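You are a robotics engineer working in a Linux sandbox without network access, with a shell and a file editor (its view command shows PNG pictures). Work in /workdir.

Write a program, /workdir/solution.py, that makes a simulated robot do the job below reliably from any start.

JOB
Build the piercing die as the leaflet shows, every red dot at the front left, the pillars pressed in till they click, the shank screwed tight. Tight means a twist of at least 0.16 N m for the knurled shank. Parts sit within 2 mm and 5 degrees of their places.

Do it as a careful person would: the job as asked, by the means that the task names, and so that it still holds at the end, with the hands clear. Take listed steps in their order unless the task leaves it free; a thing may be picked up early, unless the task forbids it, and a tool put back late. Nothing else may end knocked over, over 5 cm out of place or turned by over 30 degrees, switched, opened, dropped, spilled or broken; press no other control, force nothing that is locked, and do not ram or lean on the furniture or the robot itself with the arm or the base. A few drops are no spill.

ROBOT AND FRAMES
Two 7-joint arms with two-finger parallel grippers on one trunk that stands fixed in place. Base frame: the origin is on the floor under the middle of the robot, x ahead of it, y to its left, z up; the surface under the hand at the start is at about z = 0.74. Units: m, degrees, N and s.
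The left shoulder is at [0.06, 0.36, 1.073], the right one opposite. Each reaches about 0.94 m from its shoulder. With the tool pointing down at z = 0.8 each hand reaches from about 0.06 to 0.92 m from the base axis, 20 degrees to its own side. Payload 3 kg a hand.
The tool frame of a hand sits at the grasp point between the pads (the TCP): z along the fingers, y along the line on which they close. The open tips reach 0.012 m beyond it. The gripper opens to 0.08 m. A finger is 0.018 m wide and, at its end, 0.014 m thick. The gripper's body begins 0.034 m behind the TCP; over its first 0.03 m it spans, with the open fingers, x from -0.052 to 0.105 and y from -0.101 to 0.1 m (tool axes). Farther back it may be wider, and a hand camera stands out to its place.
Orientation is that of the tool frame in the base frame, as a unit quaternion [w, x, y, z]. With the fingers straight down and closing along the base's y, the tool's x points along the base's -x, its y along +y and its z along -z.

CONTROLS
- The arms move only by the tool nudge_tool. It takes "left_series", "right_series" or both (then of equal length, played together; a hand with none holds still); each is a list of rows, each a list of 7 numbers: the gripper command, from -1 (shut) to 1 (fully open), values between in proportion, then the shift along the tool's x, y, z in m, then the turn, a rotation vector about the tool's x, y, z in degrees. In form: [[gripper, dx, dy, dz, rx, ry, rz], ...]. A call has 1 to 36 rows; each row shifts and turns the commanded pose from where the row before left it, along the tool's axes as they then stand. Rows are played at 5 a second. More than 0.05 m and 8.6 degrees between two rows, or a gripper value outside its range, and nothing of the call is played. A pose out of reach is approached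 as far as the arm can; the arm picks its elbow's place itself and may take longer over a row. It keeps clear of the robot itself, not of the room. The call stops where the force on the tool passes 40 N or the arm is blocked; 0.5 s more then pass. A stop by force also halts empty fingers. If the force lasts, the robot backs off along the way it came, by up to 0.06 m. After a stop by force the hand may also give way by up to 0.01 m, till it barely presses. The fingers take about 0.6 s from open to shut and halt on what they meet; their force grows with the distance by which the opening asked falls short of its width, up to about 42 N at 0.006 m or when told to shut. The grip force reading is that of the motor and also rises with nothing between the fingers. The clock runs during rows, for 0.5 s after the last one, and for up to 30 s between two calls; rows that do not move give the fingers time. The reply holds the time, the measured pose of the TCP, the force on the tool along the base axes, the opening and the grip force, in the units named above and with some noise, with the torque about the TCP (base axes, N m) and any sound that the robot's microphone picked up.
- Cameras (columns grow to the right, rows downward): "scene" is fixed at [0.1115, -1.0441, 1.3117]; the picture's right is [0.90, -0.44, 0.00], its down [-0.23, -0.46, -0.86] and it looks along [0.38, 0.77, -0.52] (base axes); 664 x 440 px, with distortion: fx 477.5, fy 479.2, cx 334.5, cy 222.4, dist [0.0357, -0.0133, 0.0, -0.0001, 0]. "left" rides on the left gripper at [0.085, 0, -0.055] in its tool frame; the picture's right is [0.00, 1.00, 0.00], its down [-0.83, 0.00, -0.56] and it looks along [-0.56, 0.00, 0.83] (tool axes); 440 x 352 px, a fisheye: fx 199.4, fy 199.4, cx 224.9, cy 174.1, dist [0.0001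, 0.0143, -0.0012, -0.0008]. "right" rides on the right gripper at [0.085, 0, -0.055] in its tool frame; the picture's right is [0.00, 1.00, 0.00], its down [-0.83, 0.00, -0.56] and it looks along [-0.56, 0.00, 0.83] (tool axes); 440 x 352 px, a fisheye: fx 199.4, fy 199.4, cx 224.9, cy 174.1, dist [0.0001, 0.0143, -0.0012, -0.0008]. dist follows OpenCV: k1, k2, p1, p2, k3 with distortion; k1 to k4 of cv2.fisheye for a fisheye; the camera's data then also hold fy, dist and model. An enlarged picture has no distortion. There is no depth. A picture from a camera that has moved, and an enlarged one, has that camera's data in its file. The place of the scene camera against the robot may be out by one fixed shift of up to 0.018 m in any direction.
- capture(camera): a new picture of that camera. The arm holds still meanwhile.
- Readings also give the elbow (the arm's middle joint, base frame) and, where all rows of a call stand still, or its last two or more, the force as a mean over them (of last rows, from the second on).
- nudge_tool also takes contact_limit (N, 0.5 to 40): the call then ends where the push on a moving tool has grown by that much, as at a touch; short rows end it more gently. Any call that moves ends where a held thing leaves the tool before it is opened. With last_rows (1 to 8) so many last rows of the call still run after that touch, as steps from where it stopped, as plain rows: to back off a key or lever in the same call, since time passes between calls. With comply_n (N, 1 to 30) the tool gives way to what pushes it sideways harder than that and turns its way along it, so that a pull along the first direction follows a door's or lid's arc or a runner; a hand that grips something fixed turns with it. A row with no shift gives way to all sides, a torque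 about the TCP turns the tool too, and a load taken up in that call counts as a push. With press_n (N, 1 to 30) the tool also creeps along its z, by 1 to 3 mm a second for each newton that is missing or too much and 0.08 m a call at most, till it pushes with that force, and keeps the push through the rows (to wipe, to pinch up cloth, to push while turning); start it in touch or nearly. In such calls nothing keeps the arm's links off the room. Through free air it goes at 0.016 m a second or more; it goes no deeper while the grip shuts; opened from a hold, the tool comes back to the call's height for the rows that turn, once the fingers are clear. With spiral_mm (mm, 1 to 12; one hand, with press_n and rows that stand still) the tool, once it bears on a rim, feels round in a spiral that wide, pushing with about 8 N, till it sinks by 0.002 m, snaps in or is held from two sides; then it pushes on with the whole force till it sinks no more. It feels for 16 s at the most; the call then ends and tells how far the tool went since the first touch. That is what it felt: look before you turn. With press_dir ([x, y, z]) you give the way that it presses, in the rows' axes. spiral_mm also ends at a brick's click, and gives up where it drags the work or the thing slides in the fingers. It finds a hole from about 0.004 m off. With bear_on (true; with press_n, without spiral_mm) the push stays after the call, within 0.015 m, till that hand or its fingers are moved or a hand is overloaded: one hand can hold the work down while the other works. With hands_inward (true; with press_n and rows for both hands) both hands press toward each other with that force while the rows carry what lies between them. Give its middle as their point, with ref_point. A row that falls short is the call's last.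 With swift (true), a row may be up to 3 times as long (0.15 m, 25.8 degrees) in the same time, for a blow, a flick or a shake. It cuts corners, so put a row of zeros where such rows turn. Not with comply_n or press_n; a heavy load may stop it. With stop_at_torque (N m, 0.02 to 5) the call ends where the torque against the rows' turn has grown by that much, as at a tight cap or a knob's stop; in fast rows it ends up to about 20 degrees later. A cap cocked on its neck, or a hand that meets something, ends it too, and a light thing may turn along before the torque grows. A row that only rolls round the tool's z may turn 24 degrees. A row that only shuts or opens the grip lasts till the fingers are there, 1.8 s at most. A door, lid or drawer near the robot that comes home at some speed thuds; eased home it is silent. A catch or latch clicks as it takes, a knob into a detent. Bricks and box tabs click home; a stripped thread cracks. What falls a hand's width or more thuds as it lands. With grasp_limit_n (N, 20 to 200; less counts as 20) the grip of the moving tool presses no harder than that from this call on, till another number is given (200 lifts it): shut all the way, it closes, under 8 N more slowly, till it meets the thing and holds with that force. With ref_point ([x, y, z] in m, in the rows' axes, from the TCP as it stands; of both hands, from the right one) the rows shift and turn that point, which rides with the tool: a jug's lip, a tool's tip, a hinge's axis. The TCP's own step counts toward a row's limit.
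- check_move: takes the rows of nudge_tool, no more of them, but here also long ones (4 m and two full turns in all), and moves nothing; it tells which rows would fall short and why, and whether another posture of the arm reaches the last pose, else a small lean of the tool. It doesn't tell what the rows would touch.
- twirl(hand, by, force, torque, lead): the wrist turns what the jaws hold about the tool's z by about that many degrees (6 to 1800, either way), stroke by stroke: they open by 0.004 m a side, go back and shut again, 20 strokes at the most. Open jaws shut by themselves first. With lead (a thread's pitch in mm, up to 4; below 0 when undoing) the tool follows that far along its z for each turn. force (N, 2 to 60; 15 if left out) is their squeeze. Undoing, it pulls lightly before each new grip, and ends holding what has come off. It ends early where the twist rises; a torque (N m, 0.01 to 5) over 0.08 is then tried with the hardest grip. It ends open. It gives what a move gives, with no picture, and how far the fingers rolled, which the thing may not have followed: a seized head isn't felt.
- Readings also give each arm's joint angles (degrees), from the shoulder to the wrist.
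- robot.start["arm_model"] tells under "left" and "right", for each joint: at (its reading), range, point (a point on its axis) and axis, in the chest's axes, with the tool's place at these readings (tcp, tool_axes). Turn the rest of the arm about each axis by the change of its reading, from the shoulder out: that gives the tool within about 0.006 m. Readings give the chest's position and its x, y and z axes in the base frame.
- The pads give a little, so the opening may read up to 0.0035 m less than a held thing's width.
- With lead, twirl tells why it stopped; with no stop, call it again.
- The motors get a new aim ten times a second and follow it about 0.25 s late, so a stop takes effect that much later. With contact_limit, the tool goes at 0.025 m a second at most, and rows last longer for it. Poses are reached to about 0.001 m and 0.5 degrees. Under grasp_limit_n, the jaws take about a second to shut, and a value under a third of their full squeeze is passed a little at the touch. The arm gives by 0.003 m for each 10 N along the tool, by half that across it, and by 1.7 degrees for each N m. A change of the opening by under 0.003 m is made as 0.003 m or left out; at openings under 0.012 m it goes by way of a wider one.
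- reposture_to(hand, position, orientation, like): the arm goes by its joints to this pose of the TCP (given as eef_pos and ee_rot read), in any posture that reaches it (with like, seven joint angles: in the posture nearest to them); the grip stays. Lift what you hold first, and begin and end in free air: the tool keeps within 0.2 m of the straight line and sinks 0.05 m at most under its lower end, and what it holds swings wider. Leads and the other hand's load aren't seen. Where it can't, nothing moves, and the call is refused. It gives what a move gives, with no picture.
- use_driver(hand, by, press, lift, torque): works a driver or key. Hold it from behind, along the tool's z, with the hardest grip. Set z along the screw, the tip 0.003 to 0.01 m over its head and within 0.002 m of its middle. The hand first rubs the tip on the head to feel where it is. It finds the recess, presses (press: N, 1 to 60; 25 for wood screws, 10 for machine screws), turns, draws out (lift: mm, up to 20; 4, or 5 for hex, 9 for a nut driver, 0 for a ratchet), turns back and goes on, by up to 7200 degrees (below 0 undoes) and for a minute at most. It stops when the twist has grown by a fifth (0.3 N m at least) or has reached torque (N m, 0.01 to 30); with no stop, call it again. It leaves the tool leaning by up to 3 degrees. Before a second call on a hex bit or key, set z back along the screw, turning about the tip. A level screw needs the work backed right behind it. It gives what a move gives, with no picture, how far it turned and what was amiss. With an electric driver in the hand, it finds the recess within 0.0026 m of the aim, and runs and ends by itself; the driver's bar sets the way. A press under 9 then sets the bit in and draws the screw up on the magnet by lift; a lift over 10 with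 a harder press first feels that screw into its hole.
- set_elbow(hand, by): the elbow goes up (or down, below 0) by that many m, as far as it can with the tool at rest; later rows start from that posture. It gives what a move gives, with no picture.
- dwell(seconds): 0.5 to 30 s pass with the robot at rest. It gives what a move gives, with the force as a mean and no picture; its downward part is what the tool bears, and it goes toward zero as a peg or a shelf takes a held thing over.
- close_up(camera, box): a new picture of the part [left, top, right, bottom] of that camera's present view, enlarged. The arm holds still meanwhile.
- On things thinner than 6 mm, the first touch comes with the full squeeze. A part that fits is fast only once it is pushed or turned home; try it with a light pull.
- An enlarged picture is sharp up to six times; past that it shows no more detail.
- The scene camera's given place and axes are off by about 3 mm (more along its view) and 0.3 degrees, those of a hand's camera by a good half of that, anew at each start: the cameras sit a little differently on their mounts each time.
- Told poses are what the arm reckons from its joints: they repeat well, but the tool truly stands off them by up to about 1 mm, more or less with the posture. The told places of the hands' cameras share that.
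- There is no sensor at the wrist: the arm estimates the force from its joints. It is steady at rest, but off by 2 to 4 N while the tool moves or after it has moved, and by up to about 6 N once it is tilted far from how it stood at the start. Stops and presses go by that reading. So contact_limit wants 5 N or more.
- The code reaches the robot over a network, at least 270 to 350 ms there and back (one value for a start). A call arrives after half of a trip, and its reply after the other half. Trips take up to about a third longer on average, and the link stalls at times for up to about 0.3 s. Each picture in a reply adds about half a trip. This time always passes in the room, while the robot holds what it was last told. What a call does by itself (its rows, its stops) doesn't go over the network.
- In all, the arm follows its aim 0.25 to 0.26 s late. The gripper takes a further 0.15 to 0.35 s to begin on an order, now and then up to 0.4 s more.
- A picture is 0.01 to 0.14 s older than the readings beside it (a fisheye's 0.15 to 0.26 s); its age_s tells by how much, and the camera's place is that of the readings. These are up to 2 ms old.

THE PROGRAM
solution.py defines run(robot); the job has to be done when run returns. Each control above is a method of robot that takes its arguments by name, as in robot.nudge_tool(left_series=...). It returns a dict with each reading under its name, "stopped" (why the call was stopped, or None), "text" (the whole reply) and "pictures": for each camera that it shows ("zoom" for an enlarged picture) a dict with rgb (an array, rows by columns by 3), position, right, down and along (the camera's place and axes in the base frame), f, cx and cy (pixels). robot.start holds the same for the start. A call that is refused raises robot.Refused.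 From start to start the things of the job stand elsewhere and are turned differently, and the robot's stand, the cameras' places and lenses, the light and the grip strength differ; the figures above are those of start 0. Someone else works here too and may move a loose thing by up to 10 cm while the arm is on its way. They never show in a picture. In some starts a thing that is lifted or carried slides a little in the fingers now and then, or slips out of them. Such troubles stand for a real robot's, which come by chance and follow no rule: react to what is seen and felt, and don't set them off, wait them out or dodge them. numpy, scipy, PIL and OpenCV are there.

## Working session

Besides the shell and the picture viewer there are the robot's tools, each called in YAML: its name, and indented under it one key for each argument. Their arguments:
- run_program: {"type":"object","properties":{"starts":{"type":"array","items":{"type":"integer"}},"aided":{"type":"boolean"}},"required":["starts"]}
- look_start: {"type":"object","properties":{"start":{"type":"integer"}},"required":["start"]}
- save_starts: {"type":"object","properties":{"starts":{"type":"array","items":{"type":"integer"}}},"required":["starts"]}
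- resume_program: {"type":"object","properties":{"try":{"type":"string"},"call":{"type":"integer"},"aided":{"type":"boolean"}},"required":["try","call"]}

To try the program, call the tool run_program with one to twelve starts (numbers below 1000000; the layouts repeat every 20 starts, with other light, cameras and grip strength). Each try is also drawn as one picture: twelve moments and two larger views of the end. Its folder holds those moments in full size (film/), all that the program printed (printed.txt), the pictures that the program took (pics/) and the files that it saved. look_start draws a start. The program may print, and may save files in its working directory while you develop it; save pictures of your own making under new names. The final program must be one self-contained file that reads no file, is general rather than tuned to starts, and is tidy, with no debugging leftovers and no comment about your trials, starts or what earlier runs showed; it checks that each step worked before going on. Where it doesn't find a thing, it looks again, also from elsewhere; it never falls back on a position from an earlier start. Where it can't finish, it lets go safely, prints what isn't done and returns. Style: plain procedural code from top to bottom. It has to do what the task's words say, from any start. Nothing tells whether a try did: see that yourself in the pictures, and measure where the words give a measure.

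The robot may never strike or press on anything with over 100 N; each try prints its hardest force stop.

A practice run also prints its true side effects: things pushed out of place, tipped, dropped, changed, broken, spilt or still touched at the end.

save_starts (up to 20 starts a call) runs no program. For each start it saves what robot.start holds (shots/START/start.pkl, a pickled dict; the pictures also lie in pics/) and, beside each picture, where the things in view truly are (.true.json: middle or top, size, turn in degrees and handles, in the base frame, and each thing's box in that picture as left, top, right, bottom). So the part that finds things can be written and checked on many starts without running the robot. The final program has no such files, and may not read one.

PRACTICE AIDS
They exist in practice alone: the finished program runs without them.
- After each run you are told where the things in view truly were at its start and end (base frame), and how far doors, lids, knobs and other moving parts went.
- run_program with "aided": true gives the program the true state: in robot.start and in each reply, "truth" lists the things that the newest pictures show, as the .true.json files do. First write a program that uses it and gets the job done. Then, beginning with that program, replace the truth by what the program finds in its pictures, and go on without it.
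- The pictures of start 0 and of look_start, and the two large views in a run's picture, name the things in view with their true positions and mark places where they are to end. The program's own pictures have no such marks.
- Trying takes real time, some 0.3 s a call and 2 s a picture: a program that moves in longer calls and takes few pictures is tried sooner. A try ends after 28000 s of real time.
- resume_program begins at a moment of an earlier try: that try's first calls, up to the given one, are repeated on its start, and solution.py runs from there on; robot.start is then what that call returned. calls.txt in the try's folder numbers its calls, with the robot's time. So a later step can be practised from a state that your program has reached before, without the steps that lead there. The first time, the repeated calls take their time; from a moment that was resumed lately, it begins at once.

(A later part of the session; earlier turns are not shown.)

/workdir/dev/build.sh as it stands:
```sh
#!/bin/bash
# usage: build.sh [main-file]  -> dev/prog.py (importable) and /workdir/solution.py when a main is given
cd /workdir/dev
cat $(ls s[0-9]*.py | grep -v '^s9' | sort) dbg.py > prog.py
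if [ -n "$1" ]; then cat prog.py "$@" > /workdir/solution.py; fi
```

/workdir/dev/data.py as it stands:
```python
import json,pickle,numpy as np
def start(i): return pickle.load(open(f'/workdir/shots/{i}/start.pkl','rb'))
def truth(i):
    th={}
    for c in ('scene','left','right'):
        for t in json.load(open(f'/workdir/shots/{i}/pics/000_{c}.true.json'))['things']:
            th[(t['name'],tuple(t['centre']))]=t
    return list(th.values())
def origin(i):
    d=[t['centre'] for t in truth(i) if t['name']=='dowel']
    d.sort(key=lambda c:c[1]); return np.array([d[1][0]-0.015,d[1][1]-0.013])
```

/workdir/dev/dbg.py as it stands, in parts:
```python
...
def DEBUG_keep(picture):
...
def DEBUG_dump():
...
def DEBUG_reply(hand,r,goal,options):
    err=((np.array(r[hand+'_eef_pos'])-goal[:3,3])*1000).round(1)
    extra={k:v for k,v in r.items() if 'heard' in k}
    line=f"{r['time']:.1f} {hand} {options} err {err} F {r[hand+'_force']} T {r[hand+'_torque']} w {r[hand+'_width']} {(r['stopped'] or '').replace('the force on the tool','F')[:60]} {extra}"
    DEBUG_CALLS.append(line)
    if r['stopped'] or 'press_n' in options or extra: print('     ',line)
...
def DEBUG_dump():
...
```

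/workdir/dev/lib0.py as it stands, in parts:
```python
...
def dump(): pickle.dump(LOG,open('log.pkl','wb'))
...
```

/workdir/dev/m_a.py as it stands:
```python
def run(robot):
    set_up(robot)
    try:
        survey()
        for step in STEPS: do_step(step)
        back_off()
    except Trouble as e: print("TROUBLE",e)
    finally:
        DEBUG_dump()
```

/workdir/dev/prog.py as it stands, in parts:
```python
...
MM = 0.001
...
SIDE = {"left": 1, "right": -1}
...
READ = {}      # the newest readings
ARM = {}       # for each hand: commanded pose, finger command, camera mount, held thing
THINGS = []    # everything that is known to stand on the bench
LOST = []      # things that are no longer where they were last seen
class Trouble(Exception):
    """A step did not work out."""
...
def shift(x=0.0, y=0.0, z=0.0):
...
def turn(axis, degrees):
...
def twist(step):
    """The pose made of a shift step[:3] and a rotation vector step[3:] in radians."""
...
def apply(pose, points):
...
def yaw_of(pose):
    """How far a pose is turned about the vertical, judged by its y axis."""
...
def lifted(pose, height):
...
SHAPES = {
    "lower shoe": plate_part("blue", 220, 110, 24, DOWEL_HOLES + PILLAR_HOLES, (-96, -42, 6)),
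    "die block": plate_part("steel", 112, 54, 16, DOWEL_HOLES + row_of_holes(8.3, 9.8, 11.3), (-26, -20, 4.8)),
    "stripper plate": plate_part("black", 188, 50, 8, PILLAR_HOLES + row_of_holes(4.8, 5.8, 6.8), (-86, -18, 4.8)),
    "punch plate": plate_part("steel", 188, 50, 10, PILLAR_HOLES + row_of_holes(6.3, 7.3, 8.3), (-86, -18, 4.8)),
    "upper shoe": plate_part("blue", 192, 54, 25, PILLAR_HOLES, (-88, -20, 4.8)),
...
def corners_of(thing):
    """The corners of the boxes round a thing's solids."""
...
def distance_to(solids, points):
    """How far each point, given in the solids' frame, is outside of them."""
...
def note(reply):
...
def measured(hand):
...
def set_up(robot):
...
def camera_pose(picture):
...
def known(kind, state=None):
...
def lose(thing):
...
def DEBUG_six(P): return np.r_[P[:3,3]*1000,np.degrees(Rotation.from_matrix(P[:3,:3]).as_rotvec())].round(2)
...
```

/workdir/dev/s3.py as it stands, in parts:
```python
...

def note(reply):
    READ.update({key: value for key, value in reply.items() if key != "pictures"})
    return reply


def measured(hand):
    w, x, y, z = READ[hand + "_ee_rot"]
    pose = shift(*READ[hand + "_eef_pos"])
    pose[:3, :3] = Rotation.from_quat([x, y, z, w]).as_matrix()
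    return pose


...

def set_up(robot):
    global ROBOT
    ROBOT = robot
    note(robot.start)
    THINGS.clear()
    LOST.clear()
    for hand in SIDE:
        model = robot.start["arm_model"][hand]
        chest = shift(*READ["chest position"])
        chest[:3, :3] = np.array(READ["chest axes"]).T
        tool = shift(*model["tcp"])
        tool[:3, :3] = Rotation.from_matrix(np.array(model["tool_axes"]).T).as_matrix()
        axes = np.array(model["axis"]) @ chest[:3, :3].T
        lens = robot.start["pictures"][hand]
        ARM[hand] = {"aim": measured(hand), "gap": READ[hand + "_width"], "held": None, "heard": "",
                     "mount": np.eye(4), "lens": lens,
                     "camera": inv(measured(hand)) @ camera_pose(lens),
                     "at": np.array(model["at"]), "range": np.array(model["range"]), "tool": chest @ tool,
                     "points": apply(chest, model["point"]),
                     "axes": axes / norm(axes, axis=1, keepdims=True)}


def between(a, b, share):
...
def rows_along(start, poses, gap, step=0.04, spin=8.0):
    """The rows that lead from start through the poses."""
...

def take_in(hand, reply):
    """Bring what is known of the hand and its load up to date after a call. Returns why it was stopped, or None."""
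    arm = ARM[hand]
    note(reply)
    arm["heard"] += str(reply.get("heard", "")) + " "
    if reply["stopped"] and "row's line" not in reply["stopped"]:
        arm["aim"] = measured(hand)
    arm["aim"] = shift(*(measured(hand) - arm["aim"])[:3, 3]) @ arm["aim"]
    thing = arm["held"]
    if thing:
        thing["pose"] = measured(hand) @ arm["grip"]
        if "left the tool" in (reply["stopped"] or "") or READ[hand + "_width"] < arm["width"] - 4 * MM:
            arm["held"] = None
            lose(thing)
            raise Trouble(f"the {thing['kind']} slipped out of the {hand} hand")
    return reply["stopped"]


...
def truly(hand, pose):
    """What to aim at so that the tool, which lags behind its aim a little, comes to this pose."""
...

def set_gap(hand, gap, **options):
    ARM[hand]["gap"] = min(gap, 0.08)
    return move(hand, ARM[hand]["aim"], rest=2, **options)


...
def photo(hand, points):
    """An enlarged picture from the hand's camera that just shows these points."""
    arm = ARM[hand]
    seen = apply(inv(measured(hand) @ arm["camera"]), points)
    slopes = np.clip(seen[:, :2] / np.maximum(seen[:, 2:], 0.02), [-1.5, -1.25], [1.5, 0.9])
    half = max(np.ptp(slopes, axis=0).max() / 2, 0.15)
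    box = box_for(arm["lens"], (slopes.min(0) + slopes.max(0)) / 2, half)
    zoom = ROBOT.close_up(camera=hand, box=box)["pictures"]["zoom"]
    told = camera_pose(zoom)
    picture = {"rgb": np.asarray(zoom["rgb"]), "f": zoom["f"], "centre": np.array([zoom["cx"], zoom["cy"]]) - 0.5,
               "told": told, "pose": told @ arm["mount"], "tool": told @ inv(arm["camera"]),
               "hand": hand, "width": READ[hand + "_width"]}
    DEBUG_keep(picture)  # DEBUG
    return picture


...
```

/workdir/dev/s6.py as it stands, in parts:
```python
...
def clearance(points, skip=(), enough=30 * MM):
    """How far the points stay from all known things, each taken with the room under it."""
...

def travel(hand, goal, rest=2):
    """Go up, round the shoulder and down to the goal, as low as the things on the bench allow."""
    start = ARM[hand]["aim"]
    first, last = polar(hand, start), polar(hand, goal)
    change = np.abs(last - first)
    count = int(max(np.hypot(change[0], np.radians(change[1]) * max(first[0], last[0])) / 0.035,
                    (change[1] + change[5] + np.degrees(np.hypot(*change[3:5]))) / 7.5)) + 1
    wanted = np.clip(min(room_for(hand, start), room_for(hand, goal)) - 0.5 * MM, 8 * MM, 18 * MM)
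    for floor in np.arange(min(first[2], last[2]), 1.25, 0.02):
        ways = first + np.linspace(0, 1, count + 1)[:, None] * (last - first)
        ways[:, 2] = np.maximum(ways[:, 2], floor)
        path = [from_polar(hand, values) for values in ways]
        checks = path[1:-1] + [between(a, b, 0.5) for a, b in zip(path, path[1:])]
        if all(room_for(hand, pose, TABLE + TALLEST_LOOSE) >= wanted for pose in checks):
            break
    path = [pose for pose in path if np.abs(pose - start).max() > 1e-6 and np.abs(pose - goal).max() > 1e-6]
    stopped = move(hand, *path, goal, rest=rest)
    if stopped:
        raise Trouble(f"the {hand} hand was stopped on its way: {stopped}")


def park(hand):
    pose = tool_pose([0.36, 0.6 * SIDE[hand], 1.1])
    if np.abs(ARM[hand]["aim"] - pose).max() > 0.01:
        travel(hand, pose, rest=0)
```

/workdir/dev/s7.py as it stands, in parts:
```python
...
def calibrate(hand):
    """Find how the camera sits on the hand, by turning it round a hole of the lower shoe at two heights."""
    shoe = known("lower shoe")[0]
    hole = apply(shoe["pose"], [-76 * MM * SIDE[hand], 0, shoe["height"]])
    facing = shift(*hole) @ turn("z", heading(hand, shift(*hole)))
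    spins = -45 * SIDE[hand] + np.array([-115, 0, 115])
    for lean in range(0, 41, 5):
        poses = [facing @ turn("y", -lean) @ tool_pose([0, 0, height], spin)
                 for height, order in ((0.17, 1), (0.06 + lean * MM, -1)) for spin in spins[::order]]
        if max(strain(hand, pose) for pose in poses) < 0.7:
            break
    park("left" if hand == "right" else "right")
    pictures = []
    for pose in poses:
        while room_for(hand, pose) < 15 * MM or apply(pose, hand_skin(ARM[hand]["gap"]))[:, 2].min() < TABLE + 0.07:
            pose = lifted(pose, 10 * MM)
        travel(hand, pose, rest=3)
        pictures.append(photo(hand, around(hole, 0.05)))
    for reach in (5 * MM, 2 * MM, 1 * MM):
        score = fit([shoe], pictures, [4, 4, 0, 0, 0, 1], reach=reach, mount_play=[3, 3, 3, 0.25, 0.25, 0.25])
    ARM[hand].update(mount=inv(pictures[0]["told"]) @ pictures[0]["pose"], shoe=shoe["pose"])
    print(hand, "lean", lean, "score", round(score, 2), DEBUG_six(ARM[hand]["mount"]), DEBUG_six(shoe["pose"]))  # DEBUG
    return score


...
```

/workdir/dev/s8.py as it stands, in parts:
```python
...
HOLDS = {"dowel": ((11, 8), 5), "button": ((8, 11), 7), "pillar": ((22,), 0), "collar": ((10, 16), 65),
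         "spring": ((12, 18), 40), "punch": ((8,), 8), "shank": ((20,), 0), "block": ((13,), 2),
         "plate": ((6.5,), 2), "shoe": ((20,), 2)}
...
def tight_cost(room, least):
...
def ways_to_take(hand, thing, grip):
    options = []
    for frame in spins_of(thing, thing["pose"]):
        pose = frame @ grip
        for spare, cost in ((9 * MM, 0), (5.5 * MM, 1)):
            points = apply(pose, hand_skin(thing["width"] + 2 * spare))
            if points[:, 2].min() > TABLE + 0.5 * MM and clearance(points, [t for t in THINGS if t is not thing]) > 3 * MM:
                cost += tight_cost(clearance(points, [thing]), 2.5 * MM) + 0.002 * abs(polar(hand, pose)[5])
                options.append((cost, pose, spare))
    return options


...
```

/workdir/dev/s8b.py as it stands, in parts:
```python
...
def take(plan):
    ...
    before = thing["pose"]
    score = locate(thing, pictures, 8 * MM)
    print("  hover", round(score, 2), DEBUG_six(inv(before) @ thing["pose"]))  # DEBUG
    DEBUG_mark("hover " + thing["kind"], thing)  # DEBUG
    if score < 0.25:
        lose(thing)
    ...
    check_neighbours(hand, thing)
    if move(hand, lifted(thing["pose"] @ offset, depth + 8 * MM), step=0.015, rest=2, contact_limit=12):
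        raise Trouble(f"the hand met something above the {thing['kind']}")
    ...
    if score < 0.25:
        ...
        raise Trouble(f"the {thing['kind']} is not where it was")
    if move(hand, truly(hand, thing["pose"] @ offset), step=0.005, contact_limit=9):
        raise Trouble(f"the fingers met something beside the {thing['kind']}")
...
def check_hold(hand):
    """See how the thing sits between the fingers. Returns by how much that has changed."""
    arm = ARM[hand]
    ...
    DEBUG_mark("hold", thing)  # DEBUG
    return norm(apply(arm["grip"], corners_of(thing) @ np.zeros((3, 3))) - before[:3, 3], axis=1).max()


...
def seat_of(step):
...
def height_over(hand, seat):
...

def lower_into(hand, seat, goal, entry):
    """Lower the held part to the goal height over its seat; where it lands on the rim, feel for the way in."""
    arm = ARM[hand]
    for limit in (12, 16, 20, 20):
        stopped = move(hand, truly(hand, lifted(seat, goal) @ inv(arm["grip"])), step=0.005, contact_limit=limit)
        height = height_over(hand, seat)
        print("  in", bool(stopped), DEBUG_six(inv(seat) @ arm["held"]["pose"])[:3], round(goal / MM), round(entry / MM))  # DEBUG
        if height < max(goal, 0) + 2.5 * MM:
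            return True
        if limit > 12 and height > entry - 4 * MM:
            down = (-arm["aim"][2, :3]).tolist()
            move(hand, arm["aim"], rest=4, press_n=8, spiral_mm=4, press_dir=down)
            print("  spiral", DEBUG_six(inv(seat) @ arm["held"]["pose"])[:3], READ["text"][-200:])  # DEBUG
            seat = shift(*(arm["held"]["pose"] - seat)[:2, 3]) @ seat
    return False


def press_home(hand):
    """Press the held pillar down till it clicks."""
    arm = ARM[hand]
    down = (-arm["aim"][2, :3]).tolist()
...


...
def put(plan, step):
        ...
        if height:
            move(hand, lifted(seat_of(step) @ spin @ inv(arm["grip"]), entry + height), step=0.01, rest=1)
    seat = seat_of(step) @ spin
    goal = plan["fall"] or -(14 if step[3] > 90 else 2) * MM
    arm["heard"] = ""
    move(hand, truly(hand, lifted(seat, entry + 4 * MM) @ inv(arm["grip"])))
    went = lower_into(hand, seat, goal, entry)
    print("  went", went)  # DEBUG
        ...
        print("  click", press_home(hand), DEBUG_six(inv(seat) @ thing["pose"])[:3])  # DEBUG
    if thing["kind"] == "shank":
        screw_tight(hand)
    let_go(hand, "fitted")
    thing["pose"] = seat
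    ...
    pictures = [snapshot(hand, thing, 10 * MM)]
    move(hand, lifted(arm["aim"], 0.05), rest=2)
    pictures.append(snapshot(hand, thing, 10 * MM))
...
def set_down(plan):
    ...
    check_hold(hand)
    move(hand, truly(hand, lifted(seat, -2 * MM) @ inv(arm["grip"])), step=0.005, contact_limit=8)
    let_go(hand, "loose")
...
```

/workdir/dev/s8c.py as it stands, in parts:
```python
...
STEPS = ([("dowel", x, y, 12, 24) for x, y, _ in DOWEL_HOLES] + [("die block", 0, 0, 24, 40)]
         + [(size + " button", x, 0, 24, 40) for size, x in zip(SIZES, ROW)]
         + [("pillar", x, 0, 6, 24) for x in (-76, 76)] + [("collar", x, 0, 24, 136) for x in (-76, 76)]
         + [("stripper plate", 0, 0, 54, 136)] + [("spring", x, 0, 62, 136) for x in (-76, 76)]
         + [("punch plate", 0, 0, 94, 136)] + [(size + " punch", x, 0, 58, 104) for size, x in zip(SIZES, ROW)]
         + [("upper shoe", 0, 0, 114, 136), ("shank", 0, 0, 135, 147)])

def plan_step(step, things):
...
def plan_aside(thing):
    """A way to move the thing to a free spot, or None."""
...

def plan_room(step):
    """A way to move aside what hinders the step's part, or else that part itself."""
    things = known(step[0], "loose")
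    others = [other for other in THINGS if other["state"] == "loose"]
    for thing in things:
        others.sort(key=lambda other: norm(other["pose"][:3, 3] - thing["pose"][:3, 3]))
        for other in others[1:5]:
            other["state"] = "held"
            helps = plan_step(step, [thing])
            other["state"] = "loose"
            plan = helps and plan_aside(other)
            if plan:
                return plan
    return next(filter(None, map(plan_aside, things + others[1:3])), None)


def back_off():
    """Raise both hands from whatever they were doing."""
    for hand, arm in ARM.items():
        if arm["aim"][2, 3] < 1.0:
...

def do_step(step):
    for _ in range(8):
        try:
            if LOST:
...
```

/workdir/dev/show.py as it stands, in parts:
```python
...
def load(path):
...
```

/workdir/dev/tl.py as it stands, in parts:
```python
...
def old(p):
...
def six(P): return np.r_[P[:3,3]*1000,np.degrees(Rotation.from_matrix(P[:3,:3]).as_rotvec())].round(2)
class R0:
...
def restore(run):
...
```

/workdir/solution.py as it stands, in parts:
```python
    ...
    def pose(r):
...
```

View /tmp/a.png

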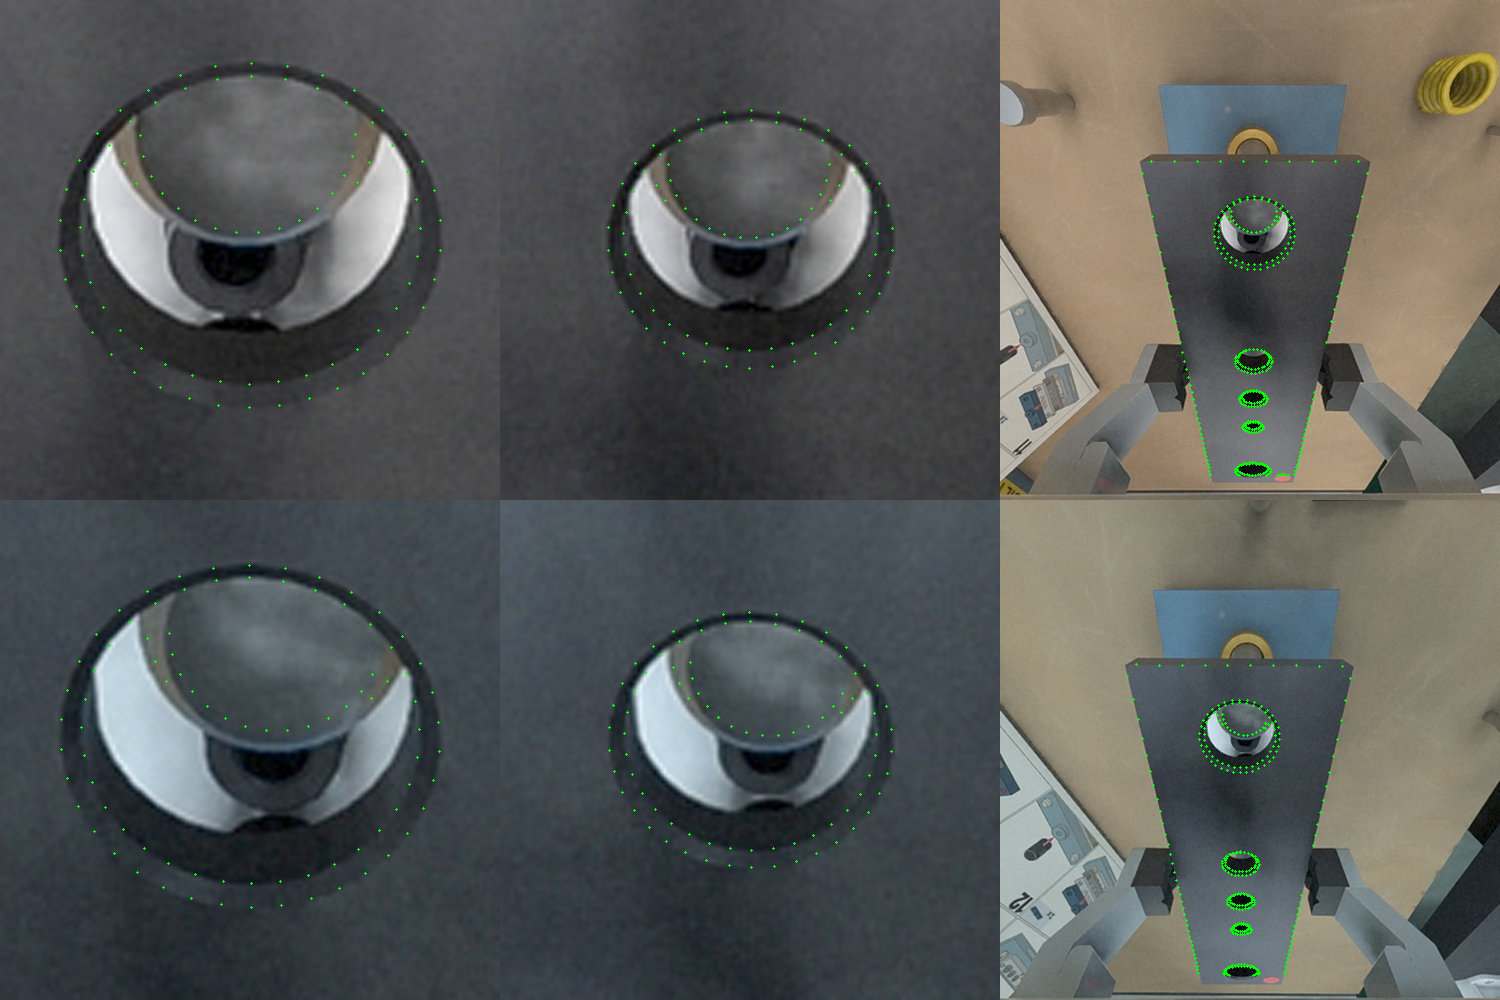

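```bash
cd /workdir; awk '$1>560 && $1<590' runs/014_start0/moves.txt | cut -c1-170; echo;  awk '$1>605 && $1<625' runs/014_start3/moves.txt | cut -c1-170; python3 - <<'E'
import re,numpy as np
for r in ('014_start0','014_start1','014_start3'):
    E=[]
    for l in open(f'/workdir/runs/{r}/moves.txt'):
        m=re.match(r'(\S+) (\w+) (\{.*?\}) err \[(.*?)\]',l)
        if 'stopped' in l or 'press' in l: continue
        E.append([float(x) for x in m[4].split()])
    E=np.array(E); n=np.linalg.norm(E,axis=1); print(r,len(E),np.percentile(n,[25,50,75,90,97]).round(2),(n>1.5).sum())
E
```

```text
561.1 right {'contact_limit': 9} err [ 0.4 -0.3  0.6] F [-0.2, -0.9, 0.7] T [0.06, -0.09, 0.1] w 0.0676  {}
562.9 right {} err [-0.4  0.   0.1] F [-0.2, 0.2, 0.7] T [0.08, -0.04, 0.1] w 0.0496  {}
564.9 right {} err [ 0.5  0.3 -0.4] F [-0.1, -0.3, -4.0] T [0.06, 0.1, -0.05] w 0.0496  {}
573.2 right {} err [-2.3  0.2  1.4] F [0.6, -0.4, -5.1] T [-0.17, 0.16, -0.04] w 0.0496  {}
575.9 right {} err [0.5 0.1 0.1] F [-1.4, -0.4, -4.7] T [-0.11, -0.13, -0.08] w 0.0496  {}
578.0 right {} err [-0.3 -0.1 -0.1] F [-1.6, -0.2, -5.0] T [-0.13, -0.12, -0.09] w 0.0496  {}
582.8 right {'contact_limit': 12} err [-0.7 -0.8  2.3] F [-4.8, -3.1, -3.1] T [0.11, 0.11, 0.01] w 0.0496 stopped in row 18 (right hand): F changed by as much as was  {}
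584.9 right {} err [0.  0.  0.3] F [1.0, -1.0, 0.3] T [-0.02, 0.19, -0.03] w 0.0576  {}
586.7 right {} err [ 1.6  0.9 -0. ] F [-0.3, 0.7, 0.8] T [-0.07, -0.02, -0.15] w 0.0576  {}
588.8 right {} err [-0.4  0.  -0.3] F [-0.5, -0.6, 0.7] T [0.01, 0.03, 0.08] w 0.0576  {}

606.7 right {} err [ 0.1 -0.2  0.1] F [-0.2, 2.2, 1.4] T [-0.2, -0.24, 0.08] w 0.0496  {}
608.9 right {} err [-0.6 -1.  -1.1] F [0.4, -0.2, -5.5] T [0.14, 0.11, -0.02] w 0.0496  {}
616.0 right {} err [1.7 0.7 0.3] F [-0.2, 0.9, -6.3] T [-0.08, 0.1, -0.03] w 0.0496  {}
618.8 right {} err [-0.6 -0.6 -0.1] F [-0.3, -0.2, -3.7] T [-0.05, -0.05, 0.12] w 0.0496  {}
621.0 right {} err [-0.1  0.7  0. ] F [-0.7, -0.6, -3.5] T [-0.03, -0.1, 0.13] w 0.0496  {}
623.0 right {'contact_limit': 12} err [-0.4 -0.7 73.4] F [-1.8, -1.1, -0.4] T [-0.11, -0.01, -0.12] w 0.0498 stopped in row 5 (right hand): F changed by as much as was a 
624.5 right {'contact_limit': 16} err [-0.4 -0.6 73.4] F [-2.2, -1.4, -0.7] T [-0.01, -0.02, -0.07] w 0.0496 stopped in row 3 (right hand): F changed by as much as was a 
014_start0 200 [0.37 0.64 0.95 1.48 2.28] 19
014_start1 126 [0.46 0.64 0.92 1.34 2.6 ] 10
014_start3 221 [0.44 0.7  1.22 2.53 6.26] 47
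```

```bash
cd /workdir/dev; cat > /tmp/l.py <<'E'
import sys; sys.path.insert(0,'/workdir/dev')
from tl import *
import glob,json
for run in ('005_start0','006_start7','007_start3'):
    try: L=load('/workdir/runs/'+run)
    except Exception as e: print(run,e); continue
    print(run,len(L),list(L[0].keys()))
    for p in L[::max(1,len(L)//12)]:
        if 'tool' in p and 'state' not in p: print(p['hand'],round(yaw_of(p['tool'])),six(inv(p['tool'])@p['told'])); continue
        q=old(p); print(q['hand'],round(yaw_of(q['tool'])),six(inv(q['tool'])@q['told']))
E
python3 /tmp/l.py; ls ../runs/014_start3 ../runs/018_start3 ../runs/018_start3/pics; cat ../runs/018_start3/pics/*zoom.json | head -40
```

```text
005_start0 6 ['position', 'right', 'down', 'along', 'f', 'cx', 'cy', 'age_s', 'rgb', 'tag', 'state']
../runs/014_start3:
calls.txt
film
film.png
log.pkl
moves.txt
pics
printed.txt
solution.py
state.pkl

../runs/018_start3:
calls.txt
film
film.png
pics
printed.txt
solution.py

../runs/018_start3/pics:
370_zoom.json
370_zoom.png
{"position": [0.6267, -0.3926, 0.9495], "right": [-0.9997, 0.0188, -0.0143], "down": [0.0085, 0.8531, 0.5217], "along": [0.022, 0.5214, -0.8531], "f": 308.5, "cx": 219.5, "cy": 396.9, "age_s": 0.188}Traceback (most recent call last):
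  File "/tmp/l.py", line 10, in <module>
    q=old(p); print(q['hand'],round(yaw_of(q['tool'])),six(inv(q['tool'])@q['told']))
  File "/workdir/dev/tl.py", line 15, in old
    told=camera_pose(p); s=p['state']; h=p['hand']
                                         ~^^^^^^^^
KeyError: 'hand'
```

```bash
cd /workdir/dev; cat > /tmp/l.py <<'E'
import sys; sys.path.insert(0,'/workdir/dev')
from tl import *
import glob,json
for run in ('005_start0','006_start7','007_start3'):
    try: L=load('/workdir/runs/'+run)
    except Exception as e: print(run,e); continue
    print(run,len(L))
    for p in L[::max(1,len(L)//8)]:
        p.setdefault('hand','right')
        q=old(p); print(q['hand'],round(yaw_of(q['tool'])),q['tool'][:3,3].round(2),six(inv(q['tool'])@q['told']))
for i in (0,3):
    set_up(R0(i)); print(six(ARM['right']['camera']),six(ARM['left']['camera']))
for r in ('014_start3','014_start0'):
    restore(r); print(six(ARM['right']['mount']),six(ARM['left']['mount']))
E
python3 /tmp/l.py; tail -8 ../runs/018_start3/calls.txt
```

```text
005_start0 6
right 90 [ 0.45 -0.3   0.9 ] [ 84.2   -0.56 -55.1  -26.73 -26.63  87.13]
right 90 [ 0.45 -0.3   0.9 ] [ 84.2   -0.56 -55.1  -26.73 -26.64  87.13]
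right 90 [ 0.45 -0.3   0.9 ] [ 84.2   -0.56 -55.1  -26.73 -26.63  87.12]
318 621.0 s nudge_tool
319 622.7 s nudge_tool
320 625.6 s nudge_tool
321 628.5 s nudge_tool
322 631.4 s nudge_tool
323 634.2 s nudge_tool
324 637.9 s nudge_tool
325 638.3 s close_upTraceback (most recent call last):
  File "/tmp/l.py", line 10, in <module>
    q=old(p); print(q['hand'],round(yaw_of(q['tool'])),q['tool'][:3,3].round(2),six(inv(q['tool'])@q['told']))
  File "/workdir/dev/tl.py", line 16, in old
    w,x,y,z=s[h+'_ee_rot']; T=shift(*s[h+'_eef_pos']); T[:3,:3]=Rotation.from_quat([x,y,z,w]).as_matrix()
            ~^^^^^^^^^^^^^
KeyError: 'right_ee_rot'
```

```bash
cd /workdir/dev; cat > /tmp/l.py <<'E'
import sys; sys.path.insert(0,'/workdir/dev')
from tl import *
for i in (0,3):
    set_up(R0(i)); print(six(ARM['right']['camera']),six(ARM['left']['camera']))
for r in ('014_start3','014_start0'):
    restore(r); print(six(ARM['right']['mount']),six(ARM['left']['mount']))
E
python3 /tmp/l.py; cat > m5.py <<'E'
def run(robot):
    global ROBOT
    ROBOT=robot; note(robot.start)
    def show(tag):
        z=robot.close_up(camera="right",box=[140,0,310,200])["pictures"]["zoom"]
        print(tag,(measured("right")[:3,3]*1000).round(1),DEBUG_six(inv(measured("right"))@camera_pose(z)),(np.array(z["position"])*1000).round(1))
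    show("start")
    note(robot.dwell(seconds=1)); show("dwell")
    for rows in ([[-1,0,0,-.01,0,0,0]]*3,[[-1,0,0,.01,0,0,0]]*2,[[-1,0,0,-.01,0,0,0]]*3+[[-1,0,0,0,0,0,0]],[[-1,0,0,0,0,0,8]]*8,[[-1,0,0,0,0,0,-8]]*8,[[-1,0.02,0,0,0,0,0]]*3,[[-1,-0.02,0,0,0,0,0]]*3):
        note(robot.nudge_tool(right_series=rows)); show("move ")
        note(robot.dwell(seconds=1)); show("dwell")
E
./build.sh m5.py
```

```text
[ 84.81   1.08 -55.23 -26.69 -26.98  87.02] [ 85.31  -0.23 -55.43 -26.73 -26.95  87.05]
[ 85.09   0.83 -55.37 -26.86 -26.68  87.03] [ 84.79  -0.57 -55.57 -26.84 -26.66  86.97]
[-1.04 -0.71  2.21 -0.2   0.12  0.16] [ 0.34 -0.87 -1.46 -0.19 -0.16 -0.13]
[ 1.67 -0.31  1.5  -0.02  0.08 -0.04] [ 0.14 -0.48  0.95 -0.07  0.02  0.07]
```

resume_program:
  try: "014_start3"
  call: 318

```text
start 3: the program ran to its end; ended at 657 s after 31 calls; force stops 0; side effects: pd stripper is still touched; picture: runs/019_start3/film.png
truly, at the start (base frame, m): dowel middle [0.665, -0.037, 0.775], turned -90.0 degrees; stop collar middle [0.546, 0.102, 0.755], turned 42.0 degrees; pillar spring middle [0.468, -0.465, 0.756], turned -61.0 degrees; dowel middle [0.665, -0.083, 0.775], turned -90.0 degrees; stop collar middle [0.712, 0.141, 0.755], turned -79.0 degrees; pillar spring middle [0.504, -0.399, 0.756], turned 58.0 degrees; small die button middle [0.411, -0.03, 0.753], turned -68.0 degrees; small punch middle [0.456, -0.374, 0.768], turned -13.0 degrees; medium die button middle [0.444, -0.233, 0.753], turned 52.0 degrees; medium punch middle [0.545, -0.645, 0.768], turned 128.0 degrees; large die button middle [0.469, -0.076, 0.753], turned 165.0 degrees; large punch middle [0.75, -0.391, 0.768], turned 26.0 degrees; die block middle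 [0.542, -0.023, 0.748], turned -111.0 degrees; stripper plate middle [0.547, 0.212, 0.744], turned -176.0 degrees; punch plate middle [0.681, -0.816, 0.745], turned 156.0 degrees; upper die shoe middle [0.798, -0.631, 0.756], turned 71.0 degrees
truly, at the end (base frame, m): stop collar middle [0.625, -0.214, 0.779], turned 12.0 degrees; pillar spring middle [0.468, -0.465, 0.756], turned -61.0 degrees; stop collar middle [0.625, -0.366, 0.779], turned -107.0 degrees; pillar spring middle [0.504, -0.399, 0.756], turned 58.0 degrees; small die button middle [0.626, -0.265, 0.777], turned -97.0 degrees; small punch middle [0.456, -0.374, 0.768], turned -13.0 degrees; medium die button middle [0.626, -0.289, 0.777], turned 130.0 degrees; medium punch middle [0.545, -0.645, 0.768], turned 128.0 degrees; large die button middle [0.626, -0.314, 0.777], turned -134.0 degrees; large punch middle [0.75, -0.391, 0.768], turned 26.0 degrees; die block middle [0.625, -0.289, 0.772], turned -90.0 degrees; stripper plate middle [0.626, -0.287, 0.923], turned -90.0 degrees; punch plate middle [0.681, -0.816, 0.745], turned 156.0 degrees; upper die shoe middle [0.798, -0.631, 0.756], turned 71.0 degrees; guide pillar middle [0.625, -0.366, 0.811], turned -121.0 degrees; guide pillar middle [0.625, -0.214, 0.811], turned -120.0 degrees
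start [ 625.4 -310.5  894.7] [ 84.4   -0.29 -55.   -26.88 -26.75  86.98] [ 626.1 -394.9  949.7]
dwell [ 625.6 -310.6  894.8] [ 84.3   -0.1  -54.9  -26.88 -26.76  86.98] [ 626.1 -394.9  949.7]
move  [ 625.6 -310.7  924.1] [ 84.3    0.16 -55.5  -26.75 -26.88  86.91] [ 626.  -395.   979.6]
dwell [ 625.6 -310.8  924.3] [ 84.2    0.   -55.3  -26.88 -26.77  86.96] [ 626.  -395.   979.6]
move  [ 625.4 -311.2  904.4] [ 84.11  -0.4  -55.3  -26.85 -26.75  86.97] [ 626.2 -395.3  959.7]
dwell [ 625.5 -311.2  904.5] [ 84.1   -0.3  -55.2  -26.85 -26.75  86.97] [ 626.2 -395.3  959.7]
move  [ 625.6 -311.   934.6] [ 84.4    0.1  -55.1  -26.85 -26.76  86.97] [ 625.9 -395.4  989.7]
dwell [ 625.6 -311.   934.5] [ 84.4    0.1  -55.2  -26.86 -26.76  86.98] [ 625.9 -395.4  989.7]
move  [ 625.3 -310.5  934.2] [ 84.85   1.44 -55.66 -26.67 -26.79  87.59] [ 548.5 -347.6  989.2]
dwell [ 625.3 -310.6  934.4] [ 84.88   0.56 -55.2  -26.86 -26.72  86.94] [ 548.6 -347.7  989.1]
move  [ 625.5 -310.8  934.4] [ 84.52  -0.46 -55.32 -26.99 -26.66  86.9 ] [ 625.5 -395.4  989.6]
dwell [ 625.5 -311.1  934.3] [ 84.2   -0.21 -55.2  -26.91 -26.75  86.98] [ 625.8 -395.3  989.5]
move  [ 626.  -371.1  934.6] [ 84.1    0.09 -55.1  -26.88 -26.76  86.99] [ 626.  -455.2  989.7]
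dwell [ 626.  -370.8  934.5] [ 84.3    0.09 -55.1  -26.89 -26.76  87.  ] [ 626.  -455.1  989.6]
move  [ 626.  -310.6  934.2] [ 84.38   0.03 -54.78 -27.02 -26.93  86.92] [ 626.3 -394.9  989.1]
dwell [ 626.1 -310.6  934.5] [ 84.42   0.13 -54.82 -26.87 -26.81  86.94] [ 626.3 -395.1  989.2]
```

```bash
cd /workdir/dev
cat > /tmp/l.py <<'E'
import sys; sys.path.insert(0,'/workdir/dev')
from tl import *
A=[]
for i in range(20):
    set_up(R0(i)); A+=[six(ARM[h]['camera']) for h in SIDE]
A=np.array(A); print(A.mean(0),A.std(0),np.abs(A-A.mean(0)).max(0))
print(Rotation.from_rotvec(np.radians(A.mean(0)[3:])).as_matrix())
E
python3 /tmp/l.py
```

```text
[ 85.1005   0.005  -55.2615 -26.7942 -26.7962  87.0667] [0.5336 0.5481 0.1798 0.059  0.0799 0.0573] [1.2995 1.245  0.3685 0.1242 0.1838 0.1432]
[[ 0.0001 -0.827  -0.5622]
 [ 1.      0.0001  0.    ]
 [ 0.0001 -0.5622  0.827 ]]
```

```bash
cd /workdir; tail -5 runs/014_start3/moves.txt | cut -c1-250; tail -12 runs/014_start1/printed.txt | cut -c1-200;  awk '$1>640 && $1<860' runs/014_start3/moves.txt | grep -v press | awk -F'err' '{print $1 $2}' | cut -c1-80 | awk -F'[][]' '{split($2,a," "); if (a[1]^2+a[2]^2+a[3]^2>9) print}' | head -20
```

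```text
953.9 right {'contact_limit': 9} err [-0.1 -0.3 -0.8] F [-0.1, 0.1, 1.4] T [-0.05, -0.15, 0.02] w 0.0359  {}
955.8 right {} err [0.1 0.  0.2] F [0.0, 0.1, 1.5] T [-0.01, -0.15, 0.03] w 0.0168  {}
957.8 right {} err [-0.4  0.5 -0.1] F [0.3, 0.3, -1.1] T [0.0, -0.14, 0.01] w 0.0168  {}
963.6 right {} err [-2.1  2.5 12.4] F [0.9, -0.1, 23.2] T [0.06, -0.08, 0.09] w 0.0175  {}
965.3 right {} err [ -2.4  -0.6 -13.4] F [0.7, 0.5, -1.4] T [0.02, -0.03, -0.17] w 0.0173  {}
  neighbour die block 0.66 [-0.91  0.76]
  neighbour stripper plate 0.56 [-0.36 -1.69]
  near 0.58 [ 0.39  0.49 -0.21  0.    0.    0.  ]
  hold 0.59 [-0.44 -0.49 -0.27 -0.    0.21 -0.  ] 0.0295
  hold 0.61 [ 0.11 -0.05  0.01 -0.02  0.17  0.  ] 0.0295
aside small punch right cost 0.0 grip [ 0.  0. 60.] pitch -0 yaws 30 45 spare 9.000000000000002 fall 0.0 t=486 pic 95
  hover 0.58 [-0.88 -1.16  0.06  0.    0.    0.  ]
  neighbour medium punch 0.58 [-0.68 -1.12]
  near 0.52 [-1.09 -1.31  0.51  0.    0.    0.  ]
  hold 0.44 [-0.13 -0.31 -0.01 -0.28  0.02  0.  ] 0.0143
  hold 0.58 [-0.1  -0.11  0.07 -0.28 -0.02  0.  ] 0.0143
TROUBLE the die block could not be brought to its place
663.3 right {'contact_limit': 12}  [ 0.8  1.3 43.2] F [1.2, -0.1, -0.7] T [0.07,
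664.9 right {'contact_limit': 16}  [ 0.4  1.  43.3] F [1.3, 0.7, 0.6] T [-0.03, 
666.6 right {'contact_limit': 20}  [ 0.6  1.1 42.9] F [1.4, 0.9, -0.8] T [-0.02,
668.2 right {'contact_limit': 20}  [ 0.6  0.9 42.9] F [1.2, -0.1, 0.4] T [-0.07,
679.8 right {}  [ 3.4 -1.5 -1.2] F [0.8, 1.2, 1.0] T [-0.12, -0.14, 0.0] w 0.047
700.3 right {'contact_limit': 12}  [ 0.9 -0.7 67.5] F [0.2, 0.0, -0.4] T [-0.08,
701.8 right {'contact_limit': 16}  [ 0.9 -0.2 66.1] F [1.0, 0.0, 0.3] T [-0.03, 
721.0 right {'contact_limit': 20}  [ 1.3 -1.2 62.5] F [0.4, -0.1, 3.4] T [-0.01,
739.9 right {'contact_limit': 20}  [-1.  -0.9 63. ] F [0.1, -0.5, 2.8] T [-0.06,
761.3 right {}  [-1.6  0.2 -3.9] F [-0.4, 1.1, -0.5] T [-0.09, 0.02, -0.03] w 0.
768.7 right {}  [-1.2  0.  -2.8] F [-0.2, -0.7, 0.5] T [-0.01, -0.05, -0.15] w 0
784.5 right {}  [ 1.3 -0.8  2.7] F [0.6, 0.4, -6.4] T [-0.01, 0.1, -0.07] w 0.04
787.3 right {}  [1.  0.1 6. ] F [0.5, 1.2, 6.1] T [0.05, -0.1, -0.08] w 0.05  {}
789.6 right {}  [1.6 0.1 7.4] F [-4.5, -0.2, 20.8] T [0.0, -0.09, -0.08] w 0.05 
791.1 right {'contact_limit': 12}  [ 2.1  0.1 64.6] F [-0.1, 0.3, -6.8] T [0.02,
792.6 right {'contact_limit': 16}  [ 2.9  0.1 63.1] F [-0.2, -0.3, -5.7] T [0.11
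811.4 right {'contact_limit': 20}  [ 0.3 -1.7 62.8] F [0.0, 0.0, -3.3] T [-0.12,
830.5 right {'contact_limit': 20}  [-0.2  0.4 62.3] F [0.0, -0.5, -5.1] T [0.1, 
```

```bash
cd /workdir/dev; python3 - <<'E'
import re
def sub(f,a,b,c=1):
    s=open(f).read(); assert a in s,(f,a); open(f,'w').write(s.replace(a,b,c))
sub('s3.py','''def note(reply):''','''CAMERA = shift(0.085, 0, -0.055) @ turn("y", -34.2) @ turn("z", 90)    # a hand camera in its tool's frame


def note(reply):''')
sub('s3.py','''    pose = shift(*READ[hand + "_eef_pos"])
''','''    pose = shift(*(ARM[hand]["bias"] + READ[hand + "_eef_pos"]))
''')
sub('s3.py','''def set_up(robot):''','''def force_on(hand):
    return np.array(READ[hand + "_force"], float)


def set_up(robot):''')
sub('s3.py','''        ARM[hand] = {"aim": measured(hand), "gap": READ[hand + "_width"], "held": None, "heard": "",
                     "mount": np.eye(4), "lens": lens,
                     "camera": inv(measured(hand)) @ camera_pose(lens),
''','''        aim = camera_pose(lens) @ inv(CAMERA)
        ARM[hand] = {"aim": aim, "bias": aim[:3, 3] - READ[hand + "_eef_pos"], "gap": READ[hand + "_width"],
                     "held": None, "heard": "", "mount": np.eye(4), "lens": lens,
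''')
s=open('s3.py').read()
a=s.index('def take_in'); b=s.index('def set_gap')
s=s[:a]+'''def take_in(hand, reply, trust):
    """Bring what is known of the hand and its load up to date, with this trust in the measured pose."""
    arm = ARM[hand]
    note(reply)
    arm["heard"] += str(reply.get("heard", "")) + " "
    arm["aim"] = between(arm["aim"], measured(hand), 1 if reply["stopped"] else trust)
    thing = arm["held"]
    if thing:
        thing["pose"] = measured(hand) @ arm["grip"]
        if "left the tool" in (reply["stopped"] or "") or READ[hand + "_width"] < arm["width"] - 4 * MM:
            arm["held"] = None
            lose(thing)
            raise Trouble(f"the {thing['kind']} slipped out of the {hand} hand")
    return reply["stopped"]


def move(hand, *poses, step=0.04, rest=2, trust=0.3, **options):
    """Lead the tool through the poses. Returns why it was stopped, or None."""
    arm = ARM[hand]
    rows = rows_along(arm["aim"], poses, arm["gap"], step)
    rows += [rows[0][:1] + [0.0] * 6] * rest
    trust = 1 if "press_n" in options else min(trust * (1 + norm(np.array(rows)[:, 1:4], axis=1).sum() / 0.1), 1)
    while rows:
        played, rows = rows[:36], rows[36:]
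        reply = ROBOT.nudge_tool(**{hand + "_series": played}, **options)
        DEBUG_reply(hand, reply, poses[-1], options)  # DEBUG
        for row in played:
            arm["aim"] = arm["aim"] @ twist(np.r_[row[1:4], np.radians(row[4:])])
        if take_in(hand, reply, 0 if rows else trust):
            return reply["stopped"]
    if "press_n" not in options and norm(measured(hand)[:3, 3] - poses[-1][:3, 3]) > 10 * MM:
        arm["aim"] = measured(hand)
        return "it fell short"
    return None


'''+s[b:]
s=s.replace('''    return move(hand, ARM[hand]["aim"], rest=2, **options)''','''    return move(hand, ARM[hand]["aim"], trust=0, **options)''')
s=s.replace('measured(hand) @ arm["camera"]','measured(hand) @ CAMERA').replace('told @ inv(arm["camera"])','told @ inv(CAMERA)')
s=s.replace('''    DEBUG_keep(picture)''','''    arm["bias"] = arm["bias"] + 0.15 * (picture["tool"] - measured(hand))[:3, 3]
    DEBUG_keep(picture)''')
open('s3.py','w').write(s)
sub('s6.py','def travel(hand, goal, rest=2):','def travel(hand, goal):')
sub('s6.py','*path, goal, rest=rest)','*path, goal)')
sub('s6.py','''    if stopped:
        raise Trouble(f"the {hand} hand was stopped on its way: {stopped}")''','''    if stopped:
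        raise Trouble(f"the {hand} hand was stopped on its way: {stopped}")''')
sub('s6.py','travel(hand, pose, rest=0)','travel(hand, pose)')
sub('s7.py','travel(hand, pose, rest=3)','travel(hand, pose)')
sub('s8.py','"block": ((13,), 2)','"block": ((13, 8, 5.5), 2)')
sub('s8.py','((9 * MM, 0), (5.5 * MM, 1))','((9 * MM, 0), (5.5 * MM, 1), (3 * MM, 3))')
sub('s8.py','if t is not thing]) > 3 * MM','if t is not thing]) > 2.5 * MM')
sub('s8.py','tight_cost(clearance(points, [thing]), 2.5 * MM)','tight_cost(clearance(points, [thing]), 2 * MM)')
s=open('s8b.py').read()
s=s.replace('step=0.015, rest=2, contact_limit=12','step=0.015, contact_limit=12').replace('truly(hand, thing["pose"] @ offset)','thing["pose"] @ offset')
s=s.replace('''    return norm(apply(arm["grip"], corners_of(thing) @ np.zeros((3, 3))) - before[:3, 3], axis=1).max()\n''','')
s=s.replace(' Returns by how much that has changed."""','"""')
a=s.index('def lower_into'); b=s.index('def press_home')
s=s[:a]+'''def lower_into(hand, seat, goal, entry):
    """Lower the held part step by step to the goal height over its seat, giving way to what pushes it aside."""
    arm = ARM[hand]
    height, stalls = entry + 1.5 * MM, 0
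    move(hand, lifted(seat, height) @ inv(arm["grip"]), step=0.003)
    calm = force_on(hand)
    while height > goal and stalls < 8:
        push = force_on(hand) - calm
        print("   in", round(height / MM, 1), push.round(1), DEBUG_six(inv(seat) @ arm["held"]["pose"])[:3].round(1))  # DEBUG
        if norm(push[:2]) > 1.8:
            seat = shift(*(0.15 * MM * push[:2])) @ seat
        stalls = stalls + 1 if push[2] > 2.5 else 0
        if push[2] < 2.5 + 2 * max(stalls - 1, 0):
            height = max(height - (1.2 * MM if height > entry - 6 * MM or stalls else 6 * MM), goal)
        move(hand, lifted(seat, height) @ inv(arm["grip"]), step=0.003, trust=0)
    print("   end", round(height / MM, 1), (force_on(hand) - calm).round(1), DEBUG_six(inv(seat) @ arm["held"]["pose"])[:3].round(1))  # DEBUG
    return height_over(hand, seat) < max(goal, 0) + 2.5 * MM


'''+s[b:]
s=s.replace('step=0.01, rest=1)','step=0.01)').replace(', 0.05), rest=2)',', 0.05))')
s=s.replace('''    move(hand, truly(hand, lifted(seat, entry + 4 * MM) @ inv(arm["grip"])))\n''','')
s=s.replace('truly(hand, lifted(seat, -2 * MM) @ inv(arm["grip"]))','lifted(seat, -2 * MM) @ inv(arm["grip"])')
s=s.replace('-(14 if step[3] > 90 else 2) * MM','-(14 if step[3] > 55 else 1.5) * MM')
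s=s.replace('''    seat = seat_of(step) @ spin
    goal''','''    seat = seat_of(step) @ spin
    DEBUG_state("seat")  # DEBUG
    goal''')
s=s.replace('''    if thing["kind"] == "shank":
''','''    if thing["kind"] == "shank":
        DEBUG_state("screw")  # DEBUG
''')
open('s8b.py','w').write(s)
s=open('s8c.py').read()
a=s.index('def plan_room'); b=s.index('def back_off')
s=s[:a]+'''def plan_room(step):
    """A way to move aside what hinders the step's part, or else that part itself."""
    others = [other for other in THINGS if other["state"] == "loose"]
    for thing in known(step[0], "loose"):
        others.sort(key=lambda other: distance_to(thing["solids"], apply(inv(thing["pose"]), corners_of(other))).min())
        near = [other for other in others if other is not thing][:4]
        for away in [[]] + [[other] for other in near] + [near[:count] for count in (2, 3, 4)]:
            for other in away:
                other["state"] = "held"
            helps = plan_aside(thing) if not away else plan_step(step, [thing]) or plan_aside(thing)
            for other in away:
                other["state"] = "loose"
            plan = helps and (plan_aside(away[-1]) if away else helps)
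            if plan:
                return plan
    return None


'''+s[b:]
s=s.replace('''def do_step(step):
''','''def do_step(step):
    DEBUG_state(STEPS.index(step))  # DEBUG
''')
s=s.replace('("upper shoe", 0, 0, 114, 136), ("shank", 0, 0, 135, 147)','("upper shoe", 0, 0, 104, 136), ("shank", 0, 0, 125, 137)')
open('s8c.py','w').write(s)
sub('dbg.py','''    line=f"{r['time']:.1f} {hand} {options} err {err} F''','''    w,x,y,z=r[hand+'_ee_rot']; rot=np.degrees((Rotation.from_matrix(goal[:3,:3]).inv()*Rotation.from_quat([x,y,z,w])).as_rotvec()).round(1)
    line=f"{r['time']:.1f} {hand} {options} err {err} {rot} F''')
sub('dbg.py',"np.array(r[hand+'_eef_pos'])-goal","ARM[hand]['bias']+r[hand+'_eef_pos']-goal")
open('dbg.py','a').write('''
import copy
DEBUG_N=[0]; DEBUG_STATES=[]
class DEBUG_Robot:
    def __init__(s,r): s.r=r
    def __getattr__(s,k):
        v=getattr(s.r,k)
        if k in('start','Refused'): return v
        def f(**a):
            DEBUG_N[0]+=1; return v(**a)
        return f
def DEBUG_state(tag):
    keep=lambda t:{k:v for k,v in t.items() if k not in SHAPES[t['kind']]}
    arm={h:{**a,'held':a['held'] and [t is a['held'] for t in THINGS].index(True),'lens':{**a['lens'],'rgb':a['lens']['rgb'].shape}} for h,a in ARM.items()}
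    DEBUG_STATES.append((tag,DEBUG_N[0],pickle.dumps(([keep(t) for t in THINGS],[keep(t) for t in LOST],arm,READ))))
    pickle.dump(DEBUG_STATES,open('states.pkl','wb'))
def DEBUG_restore(robot,n,blob):
    global ROBOT
    ROBOT=DEBUG_Robot(robot); DEBUG_N[0]=n
    T,Lo,arm,R=pickle.loads(blob)
    THINGS[:]=[{**t,**SHAPES[t['kind']]} for t in T]; LOST[:]=[{**t,**SHAPES[t['kind']]} for t in Lo]; READ.update(R)
    for h,a in arm.items(): ARM[h]={**a,'held':None if a['held'] is None else THINGS[a['held']],'lens':{**a['lens'],'rgb':np.zeros(a['lens']['rgb'],np.uint8)}}
''')
sub('m_a.py','set_up(robot)','set_up(DEBUG_Robot(robot))')
open('mkres.py','w').write('''import sys,pickle,subprocess,base64,zlib
# mkres.py RUN TAG[:k] [main]  -> solution.py resuming at that state
S=pickle.load(open(f'/workdir/runs/{sys.argv[1]}/states.pkl','rb')); tag,_,k=sys.argv[2].partition(':')
t,n,blob=[s for s in S if str(s[0])==tag][int(k or 0)]
open('/tmp/res.py','w').write(f"import base64,zlib\\nRES=({n},zlib.decompress(base64.b64decode({base64.b64encode(zlib.compress(blob))!r})))\\nFIRST={t!r}\\n")
subprocess.run(['./build.sh','/tmp/res.py',sys.argv[3] if len(sys.argv)>3 else 'm_r.py']); print('resume',sys.argv[1],'call',n)
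''')
open('m_r.py','w').write('''def run(robot):
    DEBUG_restore(robot,*RES)
    try:
        for step in STEPS[FIRST:]: do_step(step)
        back_off()
    except Trouble as e: print("TROUBLE",e)
    finally:
        DEBUG_dump()
''')
E
grep -n "truly\|rest=\|\"camera\"" s*.py; ./build.sh m_a.py; python3 tp.py "[1,18]" 6
```

```text
s3.py:86:def move(hand, *poses, step=0.04, rest=2, trust=0.3, **options):
s8b.py:166:        move(hand, arm["aim"], rest=10, press_n=30, press_dir=down)
1 die block aside None
1 die block [0.55 0.04] None
1 punch plate [ 0.42 -0.46] right cost 8.1 grip [11.   0.  17.5] pitch 16 yaws -92 -90 spare 3.0 fall 0.0
1 time 299
18 die block aside None
18 die block [0.8  0.09] None
18 time 254
```

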